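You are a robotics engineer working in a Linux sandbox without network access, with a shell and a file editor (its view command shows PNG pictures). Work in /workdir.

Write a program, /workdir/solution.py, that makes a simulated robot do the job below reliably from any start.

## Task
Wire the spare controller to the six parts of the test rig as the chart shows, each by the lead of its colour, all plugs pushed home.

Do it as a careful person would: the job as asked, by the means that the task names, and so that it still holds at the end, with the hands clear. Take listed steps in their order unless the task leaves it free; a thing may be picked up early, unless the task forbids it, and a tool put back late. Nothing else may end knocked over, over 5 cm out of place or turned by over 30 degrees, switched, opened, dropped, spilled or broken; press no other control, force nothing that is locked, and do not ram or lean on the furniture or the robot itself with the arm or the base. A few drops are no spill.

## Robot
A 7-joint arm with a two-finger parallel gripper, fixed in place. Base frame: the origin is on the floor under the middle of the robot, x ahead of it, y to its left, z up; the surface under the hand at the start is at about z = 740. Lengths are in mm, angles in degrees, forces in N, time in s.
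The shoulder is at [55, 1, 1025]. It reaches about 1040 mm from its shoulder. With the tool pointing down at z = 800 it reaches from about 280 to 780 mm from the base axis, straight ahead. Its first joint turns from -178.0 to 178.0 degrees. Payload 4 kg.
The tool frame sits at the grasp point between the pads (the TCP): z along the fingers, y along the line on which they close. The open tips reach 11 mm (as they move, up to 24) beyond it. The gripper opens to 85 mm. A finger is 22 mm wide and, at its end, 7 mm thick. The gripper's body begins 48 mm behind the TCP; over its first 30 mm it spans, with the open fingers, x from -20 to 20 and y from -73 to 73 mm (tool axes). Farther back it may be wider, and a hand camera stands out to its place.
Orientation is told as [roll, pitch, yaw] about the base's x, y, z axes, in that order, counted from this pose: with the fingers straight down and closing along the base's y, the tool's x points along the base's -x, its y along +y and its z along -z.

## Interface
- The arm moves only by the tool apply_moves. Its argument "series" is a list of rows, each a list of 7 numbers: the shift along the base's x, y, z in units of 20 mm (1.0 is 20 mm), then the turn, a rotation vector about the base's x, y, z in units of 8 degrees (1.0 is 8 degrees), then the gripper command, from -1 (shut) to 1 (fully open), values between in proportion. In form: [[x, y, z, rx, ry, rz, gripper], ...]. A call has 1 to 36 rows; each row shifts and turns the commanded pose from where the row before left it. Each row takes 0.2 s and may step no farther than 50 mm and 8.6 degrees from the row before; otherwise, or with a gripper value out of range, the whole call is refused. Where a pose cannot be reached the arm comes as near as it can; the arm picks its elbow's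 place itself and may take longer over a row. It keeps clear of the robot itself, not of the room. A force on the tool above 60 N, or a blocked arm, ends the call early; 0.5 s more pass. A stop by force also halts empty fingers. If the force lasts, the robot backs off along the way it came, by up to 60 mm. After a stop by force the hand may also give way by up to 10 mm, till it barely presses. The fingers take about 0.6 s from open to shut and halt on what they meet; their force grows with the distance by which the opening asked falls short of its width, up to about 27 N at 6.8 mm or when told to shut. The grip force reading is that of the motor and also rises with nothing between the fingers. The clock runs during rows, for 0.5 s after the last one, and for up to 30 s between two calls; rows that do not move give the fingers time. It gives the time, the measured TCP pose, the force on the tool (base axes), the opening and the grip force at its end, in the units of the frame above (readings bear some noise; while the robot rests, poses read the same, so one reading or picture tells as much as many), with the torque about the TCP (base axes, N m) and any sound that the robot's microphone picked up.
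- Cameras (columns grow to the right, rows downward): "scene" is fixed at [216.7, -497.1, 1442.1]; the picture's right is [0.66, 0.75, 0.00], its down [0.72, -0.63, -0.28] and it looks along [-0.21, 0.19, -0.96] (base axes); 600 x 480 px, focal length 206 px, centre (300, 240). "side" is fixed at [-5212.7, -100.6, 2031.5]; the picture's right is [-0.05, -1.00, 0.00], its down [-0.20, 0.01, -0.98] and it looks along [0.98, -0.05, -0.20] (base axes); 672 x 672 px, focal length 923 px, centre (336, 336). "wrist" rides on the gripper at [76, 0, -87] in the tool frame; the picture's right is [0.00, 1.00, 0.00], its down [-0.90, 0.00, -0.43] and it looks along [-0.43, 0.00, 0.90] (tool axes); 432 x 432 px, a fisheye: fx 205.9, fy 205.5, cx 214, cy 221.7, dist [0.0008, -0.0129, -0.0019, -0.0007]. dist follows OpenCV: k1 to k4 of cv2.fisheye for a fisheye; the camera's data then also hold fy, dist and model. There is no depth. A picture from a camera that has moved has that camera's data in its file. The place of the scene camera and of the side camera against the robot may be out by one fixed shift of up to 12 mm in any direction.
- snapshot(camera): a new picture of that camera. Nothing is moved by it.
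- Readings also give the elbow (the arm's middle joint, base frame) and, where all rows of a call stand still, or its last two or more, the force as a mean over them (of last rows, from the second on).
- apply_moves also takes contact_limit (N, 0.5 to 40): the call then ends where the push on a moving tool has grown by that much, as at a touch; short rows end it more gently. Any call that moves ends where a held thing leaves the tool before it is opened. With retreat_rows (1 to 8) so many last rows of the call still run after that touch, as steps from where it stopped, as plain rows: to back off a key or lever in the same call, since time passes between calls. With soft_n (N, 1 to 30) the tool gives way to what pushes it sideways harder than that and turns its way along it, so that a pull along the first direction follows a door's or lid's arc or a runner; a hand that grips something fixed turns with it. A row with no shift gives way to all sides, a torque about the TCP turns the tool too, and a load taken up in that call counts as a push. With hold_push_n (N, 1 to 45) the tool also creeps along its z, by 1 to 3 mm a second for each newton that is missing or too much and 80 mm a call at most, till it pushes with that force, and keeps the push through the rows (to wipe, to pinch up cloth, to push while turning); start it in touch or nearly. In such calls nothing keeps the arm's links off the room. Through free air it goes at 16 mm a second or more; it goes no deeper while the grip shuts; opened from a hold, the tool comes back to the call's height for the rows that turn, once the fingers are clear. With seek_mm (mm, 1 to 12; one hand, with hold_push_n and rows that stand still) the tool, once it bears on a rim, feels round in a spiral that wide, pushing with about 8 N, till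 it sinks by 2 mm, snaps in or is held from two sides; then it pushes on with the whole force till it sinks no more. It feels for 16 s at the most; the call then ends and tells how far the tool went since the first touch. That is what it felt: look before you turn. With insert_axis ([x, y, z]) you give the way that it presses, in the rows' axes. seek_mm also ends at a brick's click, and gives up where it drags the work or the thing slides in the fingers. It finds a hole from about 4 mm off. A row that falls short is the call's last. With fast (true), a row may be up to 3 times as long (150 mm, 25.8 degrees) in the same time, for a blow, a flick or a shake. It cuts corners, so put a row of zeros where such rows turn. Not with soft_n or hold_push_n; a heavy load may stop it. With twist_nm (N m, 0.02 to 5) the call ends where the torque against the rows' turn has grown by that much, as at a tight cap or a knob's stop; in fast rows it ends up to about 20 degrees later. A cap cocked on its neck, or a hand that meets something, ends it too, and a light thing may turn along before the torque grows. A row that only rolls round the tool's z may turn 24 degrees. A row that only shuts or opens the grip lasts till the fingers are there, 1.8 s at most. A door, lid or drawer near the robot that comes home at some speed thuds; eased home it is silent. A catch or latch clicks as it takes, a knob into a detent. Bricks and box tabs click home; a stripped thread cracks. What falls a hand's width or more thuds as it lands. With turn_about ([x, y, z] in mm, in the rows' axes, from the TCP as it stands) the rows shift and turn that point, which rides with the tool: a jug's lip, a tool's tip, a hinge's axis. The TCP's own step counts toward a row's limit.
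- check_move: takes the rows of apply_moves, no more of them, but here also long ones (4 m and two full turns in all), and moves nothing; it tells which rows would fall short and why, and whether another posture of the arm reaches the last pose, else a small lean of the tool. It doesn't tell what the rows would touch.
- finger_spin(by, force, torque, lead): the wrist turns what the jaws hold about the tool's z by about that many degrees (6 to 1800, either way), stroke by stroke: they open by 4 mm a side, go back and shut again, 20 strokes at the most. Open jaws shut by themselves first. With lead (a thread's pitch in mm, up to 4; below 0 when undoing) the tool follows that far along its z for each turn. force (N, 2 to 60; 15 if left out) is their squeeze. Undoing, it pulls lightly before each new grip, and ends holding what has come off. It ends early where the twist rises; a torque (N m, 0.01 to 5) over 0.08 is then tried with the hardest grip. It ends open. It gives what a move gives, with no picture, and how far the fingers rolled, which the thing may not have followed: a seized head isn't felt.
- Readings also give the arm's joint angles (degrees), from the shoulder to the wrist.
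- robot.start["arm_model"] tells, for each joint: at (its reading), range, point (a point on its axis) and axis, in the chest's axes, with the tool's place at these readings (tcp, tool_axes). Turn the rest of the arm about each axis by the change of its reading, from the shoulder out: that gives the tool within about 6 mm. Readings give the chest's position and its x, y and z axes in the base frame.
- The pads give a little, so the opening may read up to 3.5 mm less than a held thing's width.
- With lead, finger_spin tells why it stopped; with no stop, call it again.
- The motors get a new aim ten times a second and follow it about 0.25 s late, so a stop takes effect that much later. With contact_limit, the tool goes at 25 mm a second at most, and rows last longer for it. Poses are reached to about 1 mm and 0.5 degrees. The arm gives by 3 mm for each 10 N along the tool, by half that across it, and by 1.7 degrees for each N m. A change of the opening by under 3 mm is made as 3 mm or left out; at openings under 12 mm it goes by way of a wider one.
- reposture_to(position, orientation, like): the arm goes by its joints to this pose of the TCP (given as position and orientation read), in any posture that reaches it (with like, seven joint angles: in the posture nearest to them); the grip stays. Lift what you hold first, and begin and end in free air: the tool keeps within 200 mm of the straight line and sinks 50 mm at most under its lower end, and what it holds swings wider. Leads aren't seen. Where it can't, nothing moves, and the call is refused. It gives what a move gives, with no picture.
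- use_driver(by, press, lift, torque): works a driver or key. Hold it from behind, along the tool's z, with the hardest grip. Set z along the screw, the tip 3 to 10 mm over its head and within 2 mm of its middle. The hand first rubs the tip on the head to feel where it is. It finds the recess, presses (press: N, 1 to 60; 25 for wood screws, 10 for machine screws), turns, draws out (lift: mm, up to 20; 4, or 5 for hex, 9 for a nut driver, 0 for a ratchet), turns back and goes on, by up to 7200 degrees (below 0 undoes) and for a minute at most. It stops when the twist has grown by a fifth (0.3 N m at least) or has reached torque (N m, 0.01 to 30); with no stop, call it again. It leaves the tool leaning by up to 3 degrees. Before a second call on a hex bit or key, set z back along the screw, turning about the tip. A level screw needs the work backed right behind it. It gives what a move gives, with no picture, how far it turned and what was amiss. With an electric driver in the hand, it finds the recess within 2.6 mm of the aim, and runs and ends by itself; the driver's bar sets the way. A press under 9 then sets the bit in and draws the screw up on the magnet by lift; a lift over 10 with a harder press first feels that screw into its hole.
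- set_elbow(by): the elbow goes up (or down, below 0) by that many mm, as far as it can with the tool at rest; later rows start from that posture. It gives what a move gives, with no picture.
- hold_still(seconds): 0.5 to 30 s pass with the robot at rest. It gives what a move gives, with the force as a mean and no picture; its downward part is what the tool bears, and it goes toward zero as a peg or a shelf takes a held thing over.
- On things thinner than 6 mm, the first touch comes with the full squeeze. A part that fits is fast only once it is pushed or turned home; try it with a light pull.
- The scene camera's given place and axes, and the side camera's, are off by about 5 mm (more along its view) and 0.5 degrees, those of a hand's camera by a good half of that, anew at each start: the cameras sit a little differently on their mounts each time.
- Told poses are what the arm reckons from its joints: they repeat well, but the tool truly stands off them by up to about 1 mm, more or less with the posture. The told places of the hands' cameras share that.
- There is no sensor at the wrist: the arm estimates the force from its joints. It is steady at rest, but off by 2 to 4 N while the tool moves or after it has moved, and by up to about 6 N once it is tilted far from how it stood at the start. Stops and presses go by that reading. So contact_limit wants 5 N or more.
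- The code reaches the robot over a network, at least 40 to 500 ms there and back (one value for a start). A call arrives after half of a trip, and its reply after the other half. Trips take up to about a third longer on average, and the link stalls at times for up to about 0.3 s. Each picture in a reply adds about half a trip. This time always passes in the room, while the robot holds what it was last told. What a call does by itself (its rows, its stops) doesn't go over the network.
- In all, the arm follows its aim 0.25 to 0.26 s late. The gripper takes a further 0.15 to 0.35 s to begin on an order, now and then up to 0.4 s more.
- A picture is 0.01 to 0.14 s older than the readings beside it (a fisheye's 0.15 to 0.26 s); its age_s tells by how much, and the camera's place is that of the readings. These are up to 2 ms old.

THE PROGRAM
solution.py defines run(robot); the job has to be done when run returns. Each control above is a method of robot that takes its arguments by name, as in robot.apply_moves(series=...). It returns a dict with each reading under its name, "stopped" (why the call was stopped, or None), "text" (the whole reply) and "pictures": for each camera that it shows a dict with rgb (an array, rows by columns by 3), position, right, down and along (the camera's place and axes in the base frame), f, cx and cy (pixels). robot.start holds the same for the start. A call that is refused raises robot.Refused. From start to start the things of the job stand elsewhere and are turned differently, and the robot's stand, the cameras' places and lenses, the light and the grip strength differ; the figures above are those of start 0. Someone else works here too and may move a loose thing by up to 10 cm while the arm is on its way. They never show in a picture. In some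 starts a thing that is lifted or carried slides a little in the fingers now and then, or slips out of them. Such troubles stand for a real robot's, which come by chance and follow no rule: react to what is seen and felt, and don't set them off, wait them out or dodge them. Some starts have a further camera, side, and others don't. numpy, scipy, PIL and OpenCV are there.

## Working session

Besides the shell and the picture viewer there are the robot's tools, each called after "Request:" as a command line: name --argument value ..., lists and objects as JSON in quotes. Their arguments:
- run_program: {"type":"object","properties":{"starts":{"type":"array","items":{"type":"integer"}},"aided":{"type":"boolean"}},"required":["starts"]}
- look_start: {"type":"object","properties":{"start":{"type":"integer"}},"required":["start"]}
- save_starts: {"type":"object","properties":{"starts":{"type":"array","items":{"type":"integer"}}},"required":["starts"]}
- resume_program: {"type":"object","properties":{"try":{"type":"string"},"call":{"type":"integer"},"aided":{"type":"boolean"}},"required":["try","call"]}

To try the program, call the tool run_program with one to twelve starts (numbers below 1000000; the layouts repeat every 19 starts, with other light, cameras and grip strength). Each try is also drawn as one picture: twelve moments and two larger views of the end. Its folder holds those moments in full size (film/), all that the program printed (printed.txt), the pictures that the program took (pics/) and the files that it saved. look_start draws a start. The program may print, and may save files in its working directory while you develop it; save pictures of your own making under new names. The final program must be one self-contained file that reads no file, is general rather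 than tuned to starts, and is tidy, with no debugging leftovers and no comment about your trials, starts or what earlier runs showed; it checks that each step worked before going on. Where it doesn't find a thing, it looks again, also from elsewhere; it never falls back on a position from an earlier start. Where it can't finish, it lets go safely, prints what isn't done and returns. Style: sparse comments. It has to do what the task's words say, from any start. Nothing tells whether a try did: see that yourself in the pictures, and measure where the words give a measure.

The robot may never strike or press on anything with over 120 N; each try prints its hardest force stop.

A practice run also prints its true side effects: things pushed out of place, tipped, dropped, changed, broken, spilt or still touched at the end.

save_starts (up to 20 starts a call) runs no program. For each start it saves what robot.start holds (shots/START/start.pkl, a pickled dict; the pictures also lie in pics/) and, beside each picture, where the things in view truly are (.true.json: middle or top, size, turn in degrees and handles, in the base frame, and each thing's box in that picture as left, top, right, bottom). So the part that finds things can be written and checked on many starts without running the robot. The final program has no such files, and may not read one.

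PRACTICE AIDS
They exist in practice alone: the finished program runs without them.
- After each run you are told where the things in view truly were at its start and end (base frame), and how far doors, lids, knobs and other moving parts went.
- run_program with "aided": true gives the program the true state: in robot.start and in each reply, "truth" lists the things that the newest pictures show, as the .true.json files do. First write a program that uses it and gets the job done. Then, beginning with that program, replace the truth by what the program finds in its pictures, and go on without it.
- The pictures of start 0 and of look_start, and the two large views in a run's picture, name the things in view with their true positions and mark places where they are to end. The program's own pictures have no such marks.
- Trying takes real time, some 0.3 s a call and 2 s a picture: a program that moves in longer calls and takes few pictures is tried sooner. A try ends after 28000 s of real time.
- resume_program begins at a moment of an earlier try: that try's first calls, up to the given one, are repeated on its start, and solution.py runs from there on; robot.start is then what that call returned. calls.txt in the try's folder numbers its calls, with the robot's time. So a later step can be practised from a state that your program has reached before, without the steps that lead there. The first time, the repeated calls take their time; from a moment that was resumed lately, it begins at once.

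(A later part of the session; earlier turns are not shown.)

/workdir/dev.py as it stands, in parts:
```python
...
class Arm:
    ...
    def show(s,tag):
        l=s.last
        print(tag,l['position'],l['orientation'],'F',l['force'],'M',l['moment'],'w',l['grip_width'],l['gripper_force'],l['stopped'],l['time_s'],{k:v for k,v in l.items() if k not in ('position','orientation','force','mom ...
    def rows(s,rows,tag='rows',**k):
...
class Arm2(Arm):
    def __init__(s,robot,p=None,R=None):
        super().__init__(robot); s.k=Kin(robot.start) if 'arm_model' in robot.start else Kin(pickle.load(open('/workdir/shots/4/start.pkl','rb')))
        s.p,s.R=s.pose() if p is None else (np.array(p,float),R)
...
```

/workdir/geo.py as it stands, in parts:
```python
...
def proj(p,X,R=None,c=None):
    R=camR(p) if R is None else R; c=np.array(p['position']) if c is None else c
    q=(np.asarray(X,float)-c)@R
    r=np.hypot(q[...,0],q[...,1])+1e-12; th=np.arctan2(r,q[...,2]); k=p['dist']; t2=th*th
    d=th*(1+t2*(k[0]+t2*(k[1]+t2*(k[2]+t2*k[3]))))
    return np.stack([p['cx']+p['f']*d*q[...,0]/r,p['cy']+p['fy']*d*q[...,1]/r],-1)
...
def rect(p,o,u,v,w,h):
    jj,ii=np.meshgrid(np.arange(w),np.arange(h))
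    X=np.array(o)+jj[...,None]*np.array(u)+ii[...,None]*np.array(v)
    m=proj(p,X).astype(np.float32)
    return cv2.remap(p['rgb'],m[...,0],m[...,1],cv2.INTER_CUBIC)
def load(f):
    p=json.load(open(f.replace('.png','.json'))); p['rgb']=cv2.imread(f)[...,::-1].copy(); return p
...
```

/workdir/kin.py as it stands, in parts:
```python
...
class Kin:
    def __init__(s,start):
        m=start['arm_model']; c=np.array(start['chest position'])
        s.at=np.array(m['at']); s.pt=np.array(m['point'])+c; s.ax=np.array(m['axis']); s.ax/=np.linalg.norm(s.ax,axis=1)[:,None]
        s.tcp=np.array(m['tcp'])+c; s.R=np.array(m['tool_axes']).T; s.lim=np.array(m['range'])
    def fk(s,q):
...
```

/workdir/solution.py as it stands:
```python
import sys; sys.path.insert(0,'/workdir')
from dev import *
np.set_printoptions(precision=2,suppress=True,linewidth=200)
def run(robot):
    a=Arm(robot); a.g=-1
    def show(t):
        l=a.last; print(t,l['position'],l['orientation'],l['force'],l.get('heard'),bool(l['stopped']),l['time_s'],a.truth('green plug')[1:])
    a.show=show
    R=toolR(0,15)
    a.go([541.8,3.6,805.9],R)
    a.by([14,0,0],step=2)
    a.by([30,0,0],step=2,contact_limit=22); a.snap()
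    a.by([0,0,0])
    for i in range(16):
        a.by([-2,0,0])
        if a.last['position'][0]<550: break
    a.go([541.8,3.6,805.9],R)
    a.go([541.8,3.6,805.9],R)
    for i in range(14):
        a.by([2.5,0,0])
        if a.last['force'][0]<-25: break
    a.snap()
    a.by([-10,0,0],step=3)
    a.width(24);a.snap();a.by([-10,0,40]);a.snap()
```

View /workdir/v/a.png

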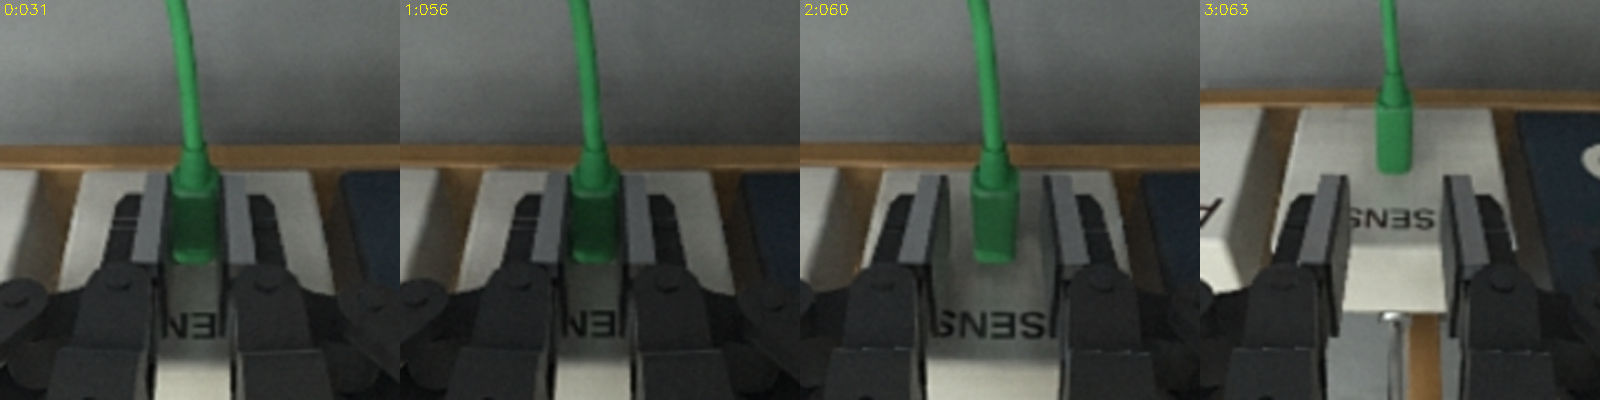

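```bash
cd /workdir; cat > t4.py <<'E'
from geo import *
import colorsys
np.set_printoptions(precision=2,suppress=True,linewidth=200)
for s in range(19):
    p=load(f'shots/{s}/pics/000_wrist.png'); T=json.load(open(f'shots/{s}/pics/000_wrist.true.json'))['things']
    L=[t['centre'] for t in T if 'lead' in t['name']]; c=np.mean(L,0)
    im=rect(p,c-[100,100,0],[2,0,0],[0,2,0],100,100); g=np.median(im.reshape(-1,3),0)
    out=f'{s:2d} {g} '
    for col in ['red','orange','yellow','green','blue','white']:
        v=[]
        for t in T:
            if t['name']==col+' plug' and 'box' in t:
                u=proj(p,t['centre']).round().astype(int); w=p['rgb'][max(u[1]-4,0):u[1]+5,max(u[0]-4,0):u[0]+5].reshape(-1,3)/g
                sc=w.max(1)-w.min(1) if col!='white' else w.sum(1)
                v.append(w[np.argsort(-sc)[:8]].mean(0))
        if v:
            w=max(v,key=lambda w:w.max()-w.min()); h=colorsys.rgb_to_hsv(*w); out+=f' | {col[0]} {(h[0]*360+30)%360-30:4.0f} {h[1]:.2f} {h[2]:.2f}'
    print(out)
E
python3 t4.py
```

```text
 0 [91. 89. 85.]  | r    2 0.60 1.54 | o   26 0.73 1.90 | y   48 0.61 2.06 | g  136 0.46 1.22 | b  221 0.62 1.38
 1 [126. 119. 112.]  | r    3 0.66 1.31 | o   25 0.64 1.60 | y   49 0.73 1.54 | g  136 0.46 0.97 | b  220 0.63 1.09 | w   49 0.02 1.68
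 2 [99. 93. 89.]  | r    5 0.54 1.61 | o   28 0.67 2.08 | y   52 0.57 2.23 | g  135 0.51 1.15 | b  220 0.62 1.44
 3 [98. 91. 80.]  | r    4 0.68 1.40 | o   25 0.66 1.92 | y   49 0.66 1.95 | g  136 0.39 1.48 | b  221 0.51 1.77
 4 [80. 81. 79.]  | r    3 0.67 1.52 | o   26 0.69 2.15 | y   49 0.73 1.80 | g  137 0.46 1.44 | b  220 0.65 1.70
 5 [123. 117. 106.]  | r    2 0.61 1.45 | o   26 0.71 1.55 | y   49 0.68 1.69 | g  139 0.53 0.89 | b  221 0.65 1.28 | w  216 0.02 1.73
 6 [92. 87. 81.]  | r    2 0.52 1.71 | o   23 0.66 1.71 | y   49 0.71 1.68 | g  136 0.42 1.27 | b  221 0.54 1.52
 7 [103. 100.  94.]  | r    4 0.68 1.33 | y   49 0.73 1.68 | g  135 0.51 0.87 | b  221 0.54 1.35 | w   39 0.03 1.71
 8 [128. 123. 118.]  | r    3 0.55 1.64 | o   26 0.67 1.86 | y   49 0.62 1.81 | g  136 0.44 1.36 | b  220 0.62 1.38
 9 [97. 91. 81.]  | r    3 0.56 1.63 | o   27 0.78 1.84 | y   51 0.66 2.06 | g  134 0.44 1.31 | b  222 0.58 1.56
10 [108. 104.  96.]  | r    4 0.64 1.29 | o   25 0.67 1.64 | y   49 0.73 1.70 | g  137 0.50 1.05 | b  220 0.65 1.27
11 [101.  97.  91.]  | r    2 0.54 1.53 | o   25 0.68 1.75 | y   48 0.67 1.78 | g  138 0.46 1.32 | b  222 0.52 1.52
12 [107. 100.  94.]  | r    4 0.66 1.33 | o   25 0.72 1.44 | y   50 0.70 1.71 | g  135 0.48 1.02 | b  222 0.60 1.13
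13 [91. 83. 78.]  | r    3 0.54 1.59 | o   26 0.66 1.82 | y   50 0.75 1.80 | g  137 0.47 1.23 | b  220 0.65 1.38
14 [121. 107.  94.]  | r    3 0.54 1.72 | o   28 0.80 1.91 | y   50 0.60 2.02 | g  135 0.42 1.51 | b  220 0.59 1.40
15 [105.  96.  84.]  | r    3 0.68 1.35 | o   23 0.69 1.52 | y   50 0.64 1.81 | g  142 0.41 1.41 | b  221 0.67 1.39 | w  217 0.06 2.03
16 [93. 83. 72.]  | r    0 0.65 1.39 | o   27 0.71 1.67 | y   51 0.64 2.02 | g  141 0.49 1.08 | b  222 0.67 1.22
17 [72. 71. 67.]  | r    2 0.63 1.70 | o   25 0.73 1.92 | y   47 0.70 1.96 | g  137 0.51 1.19 | b  222 0.62 1.46
18 [118. 112. 101.]  | r    2 0.51 1.49 | o   27 0.66 1.45 | y   51 0.57 1.86 | g  137 0.43 0.95 | b  220 0.61 1.22
```

```bash
mkdir -p /workdir/src; cd /workdir/src; cat > 00_head.py <<'E'
"""Wire the spare controller to the six parts of the test rig, using the hand camera.

Once the rig is found, everything is worked out in its frame: the origin is on the bench under the
middle of the row of sockets, x points into the sockets, y to their left and z up.
"""
from collections import namedtuple

import cv2
import numpy as np
from scipy import ndimage
from scipy.optimize import least_squares
from scipy.sparse.csgraph import connected_components, dijkstra
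from scipy.spatial import cKDTree
from scipy.spatial.transform import Rotation

BENCH_Z = 740.0
UP = np.array([0.0, 0.0, 1.0])

# The chart: lead, controller port, part.
CHART = {
    "blue": ("port 1", "fan"),
    "red": ("port 2", "battery"),
    "orange": ("port 3", "igniter"),
    "yellow": ("port 4", "auger"),
    "green": ("port 5", "pit sensor"),
    "white": ("port 6", "meat probe"),
}
HUES = {"red": 3, "orange": 26, "yellow": 49, "green": 137, "blue": 221}

# The rig: sockets along y, and its blocks as (front x, half width, top z).
SOCKETS = {
    "battery": 367, "fan": 277, "igniter": 187,
    "port 1": 110, "port 2": 66, "port 3": 22, "port 4": -22, "port 5": -66, "port 6": -110,
    "pit sensor": -187, "auger": -277, "meat probe": -367,
}
SOCKET_Z = 45.0
BLOCKS = [(-6, 435, 15), (0, 407, 84), (0, 139, 112), (45, 400, 175), (85, 200, 600)]

# Leads and plugs.
BODY, THICK, RELIEF = 26.0, 12.0, 12.0
PIN = {"blue": 10.0, "red": 10.0, "orange": 10.0, "yellow": 10.0, "green": 14.0, "white": 14.0}
CORD = 505.0

# The hand, in its tool frame.
DOWN = np.diag([-1.0, 1.0, -1.0])
CAMERA_AT = np.array([76.6, 0.0, -87.6])
CAMERA_AXES = Rotation.from_euler("zy", [90, -25.5], degrees=True).as_matrix()
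TIP, PAD = 24.3, 11.0
TILT = 15.0
SWIVEL = 60.0

Pose = namedtuple("Pose", "at yaw tilt roll")


class Stuck(Exception):
    """A step could not be carried out."""


def heading(yaw):
    return np.array([np.cos(np.radians(yaw)), np.sin(np.radians(yaw)), 0.0])


def bearing(vector):
    return np.degrees(np.arctan2(vector[1], vector[0]))


def wrap(angle):
    return (angle + 180) % 360 - 180


def turn(yaw, pitch=0.0, roll=0.0):
    """Axes of something that points along yaw, nose up by pitch, rolled about its length."""
    return Rotation.from_euler("yxz", [-pitch, roll, yaw], degrees=True).as_matrix()


def axes(pose):
    return turn(pose.yaw, pose.tilt, pose.roll) @ DOWN


def pose_with(point, at, yaw=0.0, tilt=TILT, roll=0.0):
    """The pose that puts a point of the hand at a place."""
    return Pose(np.asarray(at, float) - turn(yaw, tilt, roll) @ DOWN @ point, yaw, tilt, roll)


def shifted(pose, by):
    return pose._replace(at=pose.at + by)


def line(start, end, step=40.0):
    """Poses from start (left out) to end, close enough together to be one row each."""
    swing = np.abs(np.subtract(end[1:], start[1:]))
    count = max(1, int(np.ceil(max(np.linalg.norm(end.at - start.at) / step,
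                                   np.hypot(swing[0] + 0.5 * swing[2], swing[1:].sum()) / 7.5))))
    return [Pose(*(a + (b - a) * k / count for a, b in zip(start, end))) for k in range(1, count + 1)]


class Frame:
    """An upright frame on the bench."""

    def __init__(self, x=0.0, y=0.0, yaw=0.0):
        self.origin, self.yaw, self.axes = np.array([x, y, BENCH_Z]), yaw, turn(yaw)

    def to_base(self, point):
        return self.origin + np.asarray(point) @ self.axes.T

    def from_base(self, point):
        return (np.asarray(point) - self.origin) @ self.axes

    def moved(self, x, y, yaw):
        return Frame(*self.to_base([x, y, 0.0])[:2], self.yaw + yaw)


E
cat > 10_arm.py <<'E'
class Kinematics:
    """The arm's joints, in the base frame.

    With its camera toward the robot, the hand is near the end of the last joint. So the arm works
    with the wrist flipped and the elbow swung out to the left, which leaves room to turn both ways.
    """

    def __init__(self, start):
        model, chest = start["arm_model"], np.array(start["chest position"])
        self.rest = np.array(model["at"])
        self.points = np.array(model["point"]) + chest
        self.lines = np.array(model["axis"]) / np.linalg.norm(model["axis"], axis=1)[:, None]
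        self.tcp, self.tool = np.array(model["tcp"]) + chest, np.array(model["tool_axes"]).T
        self.wrist = self.tool.T @ (self.points[5] - self.tcp)
        self.shoulder = np.array([*self.points[0, :2], self.points[1, 2]])

    def forward(self, joints):
        turns = Rotation.from_rotvec(self.lines * np.radians(joints - self.rest)[:, None]).as_matrix()
        spin, shift, points, lines = np.eye(3), np.zeros(3), [], []
        for point, axis, own in zip(self.points, self.lines, turns):
            points.append(spin @ point + shift)
            lines.append(spin @ axis)
            shift, spin = shift + spin @ (point - own @ point), spin @ own
        return spin @ self.tcp + shift, spin @ self.tool, np.array(points), np.array(lines)

    def _left_and_up(self, wrist):
        out = (wrist - self.shoulder) / np.linalg.norm(wrist - self.shoulder)
        left = np.cross(UP, out) / np.hypot(*out[:2])
        return left, np.cross(out, left)

    def swivel(self, joints):
        points = self.forward(joints)[2]
        left, up = self._left_and_up(points[5])
        return bearing([(points[3] - self.shoulder) @ up, (points[3] - self.shoulder) @ left])

    def solve(self, at, tool, joints, swivel=None):
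        """Joints for a pose, by least motion or with the elbow at a given swivel; None if there are none."""
        joints = np.array(joints, float)
        for _ in range(40):
            tcp, spin, points, lines = self.forward(joints)
            miss = np.r_[(at - tcp) / 300, Rotation.from_matrix(tool @ spin.T).as_rotvec()]
            slope = np.vstack([np.cross(lines, tcp - points).T / 300, lines.T])
            if swivel is not None:
                left, up = self._left_and_up(at + tool @ self.wrist)
                across = heading(swivel)[0] * left - heading(swivel)[1] * up
                miss = np.r_[miss, across @ (self.shoulder - points[3]) / 1000]
                slope = np.vstack([slope, np.r_[np.cross(lines[:3], points[3] - points[:3]) @ across / 1000, np.zeros(4)]])
            if np.abs(miss).max() < 5e-4:
                return joints
            change = slope.T @ np.linalg.solve(slope @ slope.T + 1e-5 * np.eye(len(miss)), miss)
            joints += np.degrees(change) * min(1.0, 0.35 / np.abs(change).max())
        return None

    def posture(self, at, tool, yaw, swivel=SWIVEL):
        """The working posture for a pose, whose yaw counts whole turns; None if it is out of reach."""
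        out = at + tool @ self.wrist - self.shoulder
        reach = np.linalg.norm(out)
        if not 255 < reach < 722 or np.hypot(*out[:2]) < 170:
            return None
        bend = np.interp(reach, [250, 400, 600, 730], [144, 115, 72, 15])
        guess = [bearing(out) + bend * 0.33, 60, 75, bend, 110, -65, yaw - bearing(out) + 60]
        joints = self.solve(at, tool, guess, swivel)
        return joints if joints is not None and self.roomy(joints) else None

    @staticmethod
    def roomy(joints):
        return bool(np.all(joints > [-165, 5, 15, 10, 30, -112, -168]) and np.all(joints < [165, 115, 165, 143, 168, -18, 168]))


def hand_outline(width):
    """Points on the outside of the hand, in its tool frame."""
    half = width / 2
    fingers = [(PAD, half + 7, TIP), (PAD, half + 14, 8), (14, half + 30, -15), (14, 52 + half / 2, -35),
               (14, 63 + half / 4, -52), (14, 63 + half / 4, -72), (20, half + 18, -15), (20, 45, -78), (38, 25, -85)]
    corners = [(sx * x, sy * y, z) for x, y, z in fingers for sx in (-1, 1) for sy in (-1, 1)]
    corners += [(x, sy * 20, z) for x, z in ((62, -78), (96, -92), (102, -122), (-70, -95)) for sy in (-1, 1)]
    return np.array(corners, float)


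def clear_of_rig(pose, width, margin=3.0):
    x, y, z = (pose.at + hand_outline(width) @ axes(pose).T).T
    return not any(np.any((x > front - margin) & (np.abs(y) < half + margin) & (z < top + margin))
                   for front, half, top in BLOCKS)


class Arm:
    """Moves the hand and takes its pictures, in the frame self.frame."""

    def __init__(self, robot):
        self.robot, self.reading = robot, robot.start
        self.kin = Kinematics(robot.start)
        self.frame, self.mount = Frame(), np.zeros(6)
        self.width, self.sounds = 85.0, []
        self.pose = Pose(np.zeros(3), 0.0, 0.0, 0.0)
        self._note(robot.start)

    def _place(self, at, tool):
        pitch, roll, yaw = Rotation.from_matrix(tool @ DOWN).as_euler("yxz", degrees=True)
        return Pose(at, self.pose.yaw + wrap(yaw - self.pose.yaw), -pitch, roll)

    def _note(self, reading):
        """Take in a reply. The turn that was asked is kept where the noisier reading agrees with it."""
        self.reading = reading
        tool = self.frame.axes.T @ Rotation.from_euler("xyz", reading["orientation"], degrees=True).as_matrix() @ DOWN
        told = self._place(self.frame.from_base(reading["position"]), tool)
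        agrees = np.abs(np.subtract(told[1:], self.pose[1:])).max() < 0.8
        self.pose = self.pose._replace(at=told.at) if agrees else told
        if reading.get("heard"):
            self.sounds.append(str(reading["heard"]))
        return reading

    def use_frame(self, frame):
        self.pose = self.pose._replace(yaw=self.pose.yaw + self.frame.yaw - frame.yaw)
        self.frame = frame
        self._note(dict(self.reading, heard=None))

    @property
    def force(self):
        return np.array(self.reading["force"]) @ self.frame.axes

    @property
    def joints(self):
        return np.array(self.reading["joint angles"], float)

    @property
    def shoulder(self):
        return self.frame.from_base(self.kin.shoulder)

    def _in_base(self, pose):
        return self.frame.to_base(pose.at), self.frame.axes @ axes(pose)

    def posture(self, pose):
        return self.kin.posture(*self._in_base(pose), pose.yaw + self.frame.yaw)

    def reaches(self, *poses):
        return all(self.posture(pose) is not None for pose in poses)

    def look(self):
        """A picture from the hand. The camera's place is also the best measure of the hand's pose."""
        picture = self.robot.snapshot(camera="wrist")["pictures"]["wrist"]
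        view = View(picture, self.frame, self.mount)
        self.pose = self._place(view.hand_at, view.hand_axes)
        return view

    def run(self, poses, **limits):
        """One row for each pose. Returns whether all of them were run."""
        for first in range(0, len(poses), 36):
            rows, last = [], self.pose
            for pose in poses[first:first + 36]:
                spin = Rotation.from_matrix(axes(pose) @ axes(last).T).as_rotvec(degrees=True)
                rows.append([*map(float, self.frame.axes @ (pose.at - last.at) / 20),
                             *map(float, self.frame.axes @ spin / 8), self.width / 42.5 - 1])
                last = pose
            reading = self.robot.apply_moves(series=rows, **limits)
            self.pose = last
            self._note(reading)
            if reading["stopped"] or any("out of reach" in key for key in reading):
                return False
        return True

    def shift(self, by, step=20.0, **limits):
        return self.run(line(self.pose, shifted(self.pose, by), step), **limits)

    def grip(self, width):
        """Set the opening, and give back the one that the fingers reach."""
        self.width = width
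        self.run([self.pose] * 3)
        return self.reading["grip_width"]

    def settle_elbow(self):
        wanted = self.kin.solve(*self._in_base(self.pose), self.joints, SWIVEL)
        if wanted is not None:
            rise = self.kin.forward(wanted)[2][3, 2] - self.kin.forward(self.joints)[2][3, 2]
            if abs(rise) > 8:
                self._note(self.robot.set_elbow(by=float(rise)))

    def move(self, *goals, step=40.0):
        """Go through the goals in straight lines, putting the elbow back whenever it would stray."""
        poses = [pose for a, b in zip((self.pose,) + goals, goals) for pose in line(a, b, step)]
        while poses:
            joints, count = self.joints, 0
            for pose in poses:
                joints = self.kin.solve(*self._in_base(pose), joints)
                strays = joints is None or not self.kin.roomy(joints) or abs(self.kin.swivel(joints) - SWIVEL) > 20
                if strays and count:
                    break
                if strays:
                    self.settle_elbow()
                    joints = self.joints
                count += 1
            if not self.run(poses[:count]):
                raise Stuck("the arm stopped short")
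            poses = poses[count:]
            if poses:
                self.pose = self.pose._replace(at=poses[0].at + np.clip(self.pose.at - poses[0].at, -42, 42))
                self.settle_elbow()
                poses = line(self.pose, poses[0], 45) + poses[1:]

    def take_posture(self, pose):
        """Go by the joints into the working posture. Returns whether that could be done."""
        joints = self.posture(pose)
        if joints is None:
            return False
        at, tool = self._in_base(pose)
        try:
            reading = self.robot.reposture_to(
                position=at.tolist(), like=joints.tolist(),
                orientation=Rotation.from_matrix(tool @ DOWN).as_euler("xyz", degrees=True).tolist())
        except self.robot.Refused:
            return False
        self.pose = pose
        self._note(reading)
        return self.kin.roomy(self.joints)


E
sed -i '/self.pose = self.pose._replace(at=poses\[0\].at + np.clip/d' 10_arm.py
cat > 20_view.py <<'E'
class View:
    """A fisheye picture of the hand camera, placed in a frame and corrected for the camera's mount."""

    def __init__(self, picture, frame, mount):
        self.picture, self.rgb = picture, np.asarray(picture["rgb"], np.float32)
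        told = Rotation.from_matrix(np.array([picture[key] for key in ("right", "down", "along")]).T).as_matrix()
        told, at = frame.axes.T @ told, frame.from_base(picture["position"])
        self.hand_axes = told @ CAMERA_AXES.T
        self.hand_at = at - self.hand_axes @ CAMERA_AT
        self.at = at + told @ mount[:3]
        self.axes = told @ Rotation.from_rotvec(mount[3:], degrees=True).as_matrix()
        self.focal = np.array([picture["f"], picture["fy"]])
        self.centre = np.array([picture["cx"], picture["cy"]])

    def project(self, points):
        local = (np.asarray(points, float) - self.at) @ self.axes
        radius = np.hypot(local[..., 0], local[..., 1]) + 1e-9
        angle = np.minimum(np.arctan2(radius, local[..., 2]), 1.5)
        bent = angle * np.polyval([*self.picture["dist"][::-1], 1.0], angle ** 2)
        return self.centre + self.focal * local[..., :2] * (bent / radius)[..., None]

    def sample(self, points, image=None):
        pixels = self.project(points).astype(np.float32)
        return cv2.remap(self.rgb if image is None else image, pixels[..., 0], pixels[..., 1], cv2.INTER_LINEAR)

    def open_sight(self, points):
        """Which points lie inside the picture and beyond the fingertips, where the hand hides nothing."""
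        pixels = self.project(points)
        return (np.linalg.norm(pixels - self.centre, axis=-1) < 206) & (pixels[..., 1] < self.centre[1] + 12)


def grid(xs, ys, z):
    x, y = np.meshgrid(xs, ys, indexing="ij")
    return np.dstack([x, y, np.full(x.shape, float(z))])


def disc(size):
    return cv2.getStructuringElement(cv2.MORPH_ELLIPSE, (size, size))


def hue_and_chroma(rgb):
    hsv = cv2.cvtColor(np.ascontiguousarray(rgb, np.float32), cv2.COLOR_RGB2HSV)
    return hsv[..., 0], hsv[..., 1] * hsv[..., 2]


E
cat > 30_rig.py <<'E'
def guess_frame(view, shoulder):
    """A rough frame in the middle of the leads, which lie along the rig on the robot's side of it."""
    span = np.arange(-900, 900, 3.0)
    points = grid(shoulder[0] + span, shoulder[1] + span, 3)
    rgb = view.sample(points)
    lit = rgb.min(axis=2) > 45
    hue, chroma = hue_and_chroma(rgb / np.median(rgb[lit], axis=0))
    near = np.linalg.norm(points[..., :2] - shoulder[:2], axis=2) < 900
    cords = []
    for colour in ("red", "yellow", "green", "blue"):
        mask = (near & (chroma > 0.22) & (np.abs(wrap(hue - HUES[colour])) < (10 if HUES[colour] < 90 else 25))).astype(np.uint8)
        labels, count = ndimage.label(cv2.dilate(mask, disc(7)))
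        for label, box in enumerate(ndimage.find_objects(labels), 1):
            piece = points[box][(labels[box] == label) & (mask[box] > 0)][:, :2]
            if len(piece) > 40:
                spread, directions = np.linalg.eigh(np.cov(piece.T))
                length = np.sqrt(12 * spread[1])
                if length > 150 and len(piece) * 9 / length < 20:
                    cords.append((length, piece.mean(axis=0), directions[:, 1]))
    if sum(length for length, _, _ in cords) < 500:
        return None
    along = np.linalg.eigh(sum(length * np.outer(way, way) for length, _, way in cords))[1][:, 1]
    middle = np.average([at for _, at, _ in cords], axis=0, weights=[length for length, _, _ in cords])
    across = np.array([along[1], -along[0]])
    return (*middle, bearing(across if across @ (middle - shoulder[:2]) > 0 else -across))


def find_hole(view, name, reach=6.0):
    """The pixel of a socket's hole, searched within reach of where the rig's frame has it; or None."""
    scale, rim = 0.33, 12.0
    span = np.arange(-round((reach + rim) / scale), round((reach + rim) / scale) + 1) * scale
    across, up = np.meshgrid(span, span)
    points = np.dstack([0 * across, SOCKETS[name] + across, SOCKET_Z + up])
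    if view.at[0] > -25 or np.linalg.norm(view.project(points[0, 0]) - view.centre) > 205:
        return None
    patch = view.sample(points).mean(axis=2)
    edge = round(reach / scale)
    radius = np.hypot(across, up)[edge:-edge, edge:-edge]
    pattern = (radius > 2.8) & ((radius < 9.5) | (not name.startswith("port")))
    blur = np.linalg.norm(view.at - points[0, 0]) / 280 / scale
    match = cv2.matchTemplate(patch, cv2.GaussianBlur(pattern.astype(np.float32), (0, 0), blur), cv2.TM_CCOEFF_NORMED)
    row, column = np.unravel_index(match.argmax(), match.shape)
    if match.max() < 0.78 or min(row, column) == 0 or max(row, column) == 2 * edge:
        return None

    def peak(a, b, c):
        return 0.5 * (a - c) / (a - 2 * b + c)

    return view.project([0.0, SOCKETS[name] + (column - edge + peak(*match[row, column - 1:column + 2])) * scale,
                         SOCKET_Z + (row - edge + peak(*match[row - 1:row + 2, column])) * scale])


def port_rows(view):
    """Places (x, y, yaw) where the picture looks like the controller's row of six ringed ports, best first."""
    scale = 2.0
    xs, ys = view.at[0] + np.arange(60, 620, scale), view.at[1] + np.arange(-500, 500, scale)
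    stamp = grid(np.arange(-12, 13, scale), np.arange(-132, 133, scale), 0)
    radius = np.min([np.hypot(stamp[..., 0], stamp[..., 1] - y) for y in SOCKETS.values()], axis=0)
    pattern = cv2.GaussianBlur(((radius > 3) & (radius < 10)).astype(np.float32), (0, 0), 0.8)
    found = []
    for yaw in np.arange(-14, 14.1, 1.0):
        points = (grid(xs, ys, SOCKET_Z) - view.at) @ turn(yaw).T + view.at
        match = cv2.matchTemplate(view.sample(points).mean(axis=2), pattern, cv2.TM_CCOEFF_NORMED)
        for row, column in np.argwhere((match > 0.45) & (match == ndimage.maximum_filter(match, 7))):
            found.append((match[row, column], *points[row + len(stamp) // 2, column + stamp.shape[1] // 2, :2], yaw))
    return [place[1:] for place in sorted(found, reverse=True)[:25]]


def fit_rig(pictures, frame, mount, reach):
    """Refine the rig's frame and the camera's mount on the holes seen. Also gives how many were seen."""
    seen = [{name: find_hole(View(picture, frame, mount), name, reach) for name in SOCKETS} for picture in pictures]
    seen = [{name: pixel for name, pixel in holes.items() if pixel is not None} for holes in seen]
    count = sum(map(len, seen))
    if count < 4:
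        return frame, mount, 0

    def misses(values):
        rig, out = frame.moved(*values[:3]), [values[3:6] / 3, values[6:9] / 0.35, values[9:] / 0.4]
        for picture, holes, sway in zip(pictures, seen, values[9:].reshape(-1, 3)):
            if holes:
                places = np.array([[0, SOCKETS[name], SOCKET_Z] for name in holes]) + sway
                out.append((View(picture, rig, values[3:9]).project(places) - list(holes.values())).ravel() / 0.25)
        return np.concatenate(out)

    fit = least_squares(misses, np.r_[np.zeros(3), mount, np.zeros(3 * len(pictures))], loss="soft_l1")
    agreeing = int((np.abs(fit.fun[-2 * count:]).reshape(-1, 2).max(axis=1) < 4).sum())
    return frame.moved(*fit.x[:3]), fit.x[3:9], agreeing


def approach_bench(arm):
    """Find the leads, from the start picture or by looking round, and bring the hand over them."""
    view = View(arm.robot.start["pictures"]["wrist"], arm.frame, arm.mount)
    guess = guess_frame(view, arm.shoulder)
    for azimuth in (0, -50, 50, -100):
        if guess is None:
            base = arm.frame
            arm.use_frame(Frame(*arm.kin.shoulder[:2], azimuth))
            there = arm.take_posture(Pose(np.array([360.0, 0, 330]), 0.0, 0.0, 0.0))
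            arm.use_frame(base)
            guess = guess_frame(arm.look(), arm.shoulder) if there else None
    if guess is None:
        raise Stuck("no leads were found")
    arm.use_frame(Frame(*guess))
    x, y, _ = arm.shoulder
    for out, side, height in ((330, 200, 270), (330, 280, 320), (380, 120, 320), (280, 250, 380)):
        if arm.take_posture(Pose(np.array([x + out, y - np.copysign(side, y), height]), 0.0, 20.0, 0.0)):
            return
    raise Stuck("the arm found no way into its working posture")


def locate_rig(arm):
    """Find the row of sockets, and calibrate the camera's mount on it."""
    approach_bench(arm)
    first = arm.pose
    for ahead, aside, height in ((0, 0, 230), (40, 120, 200), (40, -120, 200), (90, 0, 200), (0, 250, 220), (0, -250, 220)):
        pose = Pose(np.array([first.at[0] + ahead, first.at[1] + aside, height]), 0.0, 28.0, 0.0)
        if not arm.reaches(*line(arm.pose, pose)):
            continue
        arm.move(pose)
        view = arm.look()
        fits = (fit_rig([view.picture], arm.frame.moved(*place), arm.mount, 6.0) for place in port_rows(view)[:8])
        frame, _, count = max(fits, key=lambda fit: fit[2], default=(None, None, 0))
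        if count >= 7:
            break
    else:
        raise Stuck("the rig was not found")
    arm.use_frame(frame)
    pictures = [view.picture]
    for x, y, z, yaw, tilt in ((-85, 0, 105, 0, 25), (-105, 90, 135, -70, 10), (-105, -90, 135, 70, 10)):
        pose = Pose(np.array([x, y, z], float), yaw, tilt, 0.0)
        if arm.reaches(*line(arm.pose, pose)):
            arm.move(pose)
            pictures.append(arm.look().picture)
    for reach in (7.0, 4.0):
        frame, arm.mount, count = fit_rig(pictures, frame, arm.mount, reach)
    if count < 12:
        raise Stuck("the rig's sockets could not be measured")
    arm.use_frame(frame)
    print("rig", frame.origin.round(1), round(frame.yaw, 2), "mount", arm.mount.round(2), count, len(pictures), "shoulder", arm.shoulder.round())


E
cat > 90_run.py <<'E'
def run(robot):
    arm = Arm(robot)
    locate_rig(arm)
    for y in (-330, 0, 330):
        for roll in (0, 10, 20, 30):
            roll *= np.sign(y)
            pose = pose_with(CAMERA_AT, [-200, y - 300 * np.tan(np.radians(roll)), 300], 0.0, 5.0, roll)
            if arm.reaches(pose):
                arm.move(pose)
                arm.look()
                print(y, roll, arm.joints, arm.reading["time_s"])
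                break
E
cat > ../build.sh <<'E'
cd /workdir; cat src/[0-9]*.py > solution.py; python3 -c "import ast;ast.parse(open('solution.py').read())"
E
cd ..; sh build.sh; cat > t5.py <<'E'
from solution import *
import pickle,time
print(CAMERA_AXES.T.round(2))
for s in range(19):
    st=pickle.load(open(f'shots/{s}/start.pkl','rb')); k=Kinematics(st); t=time.time()
    g=guess_frame(View(st['pictures']['wrist'],Frame(),np.zeros(6)),Frame().from_base(k.shoulder))
    f=Frame(*g); sh=f.from_base(k.shoulder); p=Pose(np.array([sh[0]+330,sh[1]+200,270]),0,20,0)
    print(s,np.round(g),sh.round(),np.round(k.posture(f.to_base(p.at),f.axes@axes(p),f.yaw)),round(time.time()-t,2))
E
python3 t5.py
```

```text
[[ 0.    1.    0.  ]
 [-0.9   0.   -0.43]
 [-0.43  0.    0.9 ]]
0 [ 251. -323.  -89.] [-326. -184.  285.] [ 20.  41. 112. 116. 137. -65.  16.] 0.11
1 [397. 269.   1.] [-342. -263.  285.] [110.  41. 112. 116. 137. -65.  16.] 0.07
2 [383. 155.  -2.] [-318. -164.  285.] [108.  41. 112. 116. 137. -65.  15.] 0.08
3 [ 365. -265.  -93.] [-251. -317.  285.] [ 17.  41. 112. 116. 137. -65.  16.] 0.07
4 [411. 247.   3.] [-365. -226.  285.] [113.  41. 112. 116. 137. -65.  16.] 0.07
5 [330. 280.   7.] [-302. -245.  285.] [116.  41. 112. 116. 137. -65.  16.] 0.07
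6 [371. 286.   0.] [-313. -284.  285.] [110.  41. 112. 116. 137. -65.  16.] 0.07
7 [464. 242.   2.] [-411. -230.  285.] [111.  41. 112. 116. 137. -65.  16.] 0.07
8 [362. 339.  -0.] [-299. -341.  285.] [109.  41. 112. 116. 137. -65.  15.] 0.08
9 [310. 220.  -2.] [-241. -230.  285.] [107.  41. 112. 116. 137. -65.  16.] 0.08
10 [332. 294.   0.] [-272. -294.  285.] [109.  41. 112. 116. 137. -65.  16.] 0.08
11 [484. 210.   3.] [-435. -186.  285.] [112.  41. 112. 116. 137. -65.  16.] 0.07
12 [ 344. -313.  -92.] [-304. -294.  285.] [ 17.  41. 112. 116. 137. -65.  16.] 0.08
13 [ 361. -293.  -94.] [-272. -320.  285.] [ 15.  41. 112. 116. 137. -65.  16.] 0.08
14 [371. 245.   2.] [-320. -234.  285.] [111.  41. 112. 116. 137. -65.  16.] 0.07
15 [454. 185.   3.] [-403. -164.  285.] [112.  41. 112. 116. 137. -65.  16.] 0.07
16 [351. 347.   3.] [-308. -332.  285.] [112.  41. 112. 116. 137. -65.  16.] 0.07
17 [332. 152.   1.] [-275. -147.  285.] [110.  41. 112. 116. 137. -65.  16.] 0.08
18 [434. 216.   5.] [-390. -185.  285.] [114.  41. 112. 116. 137. -65.  15.] 0.08
```

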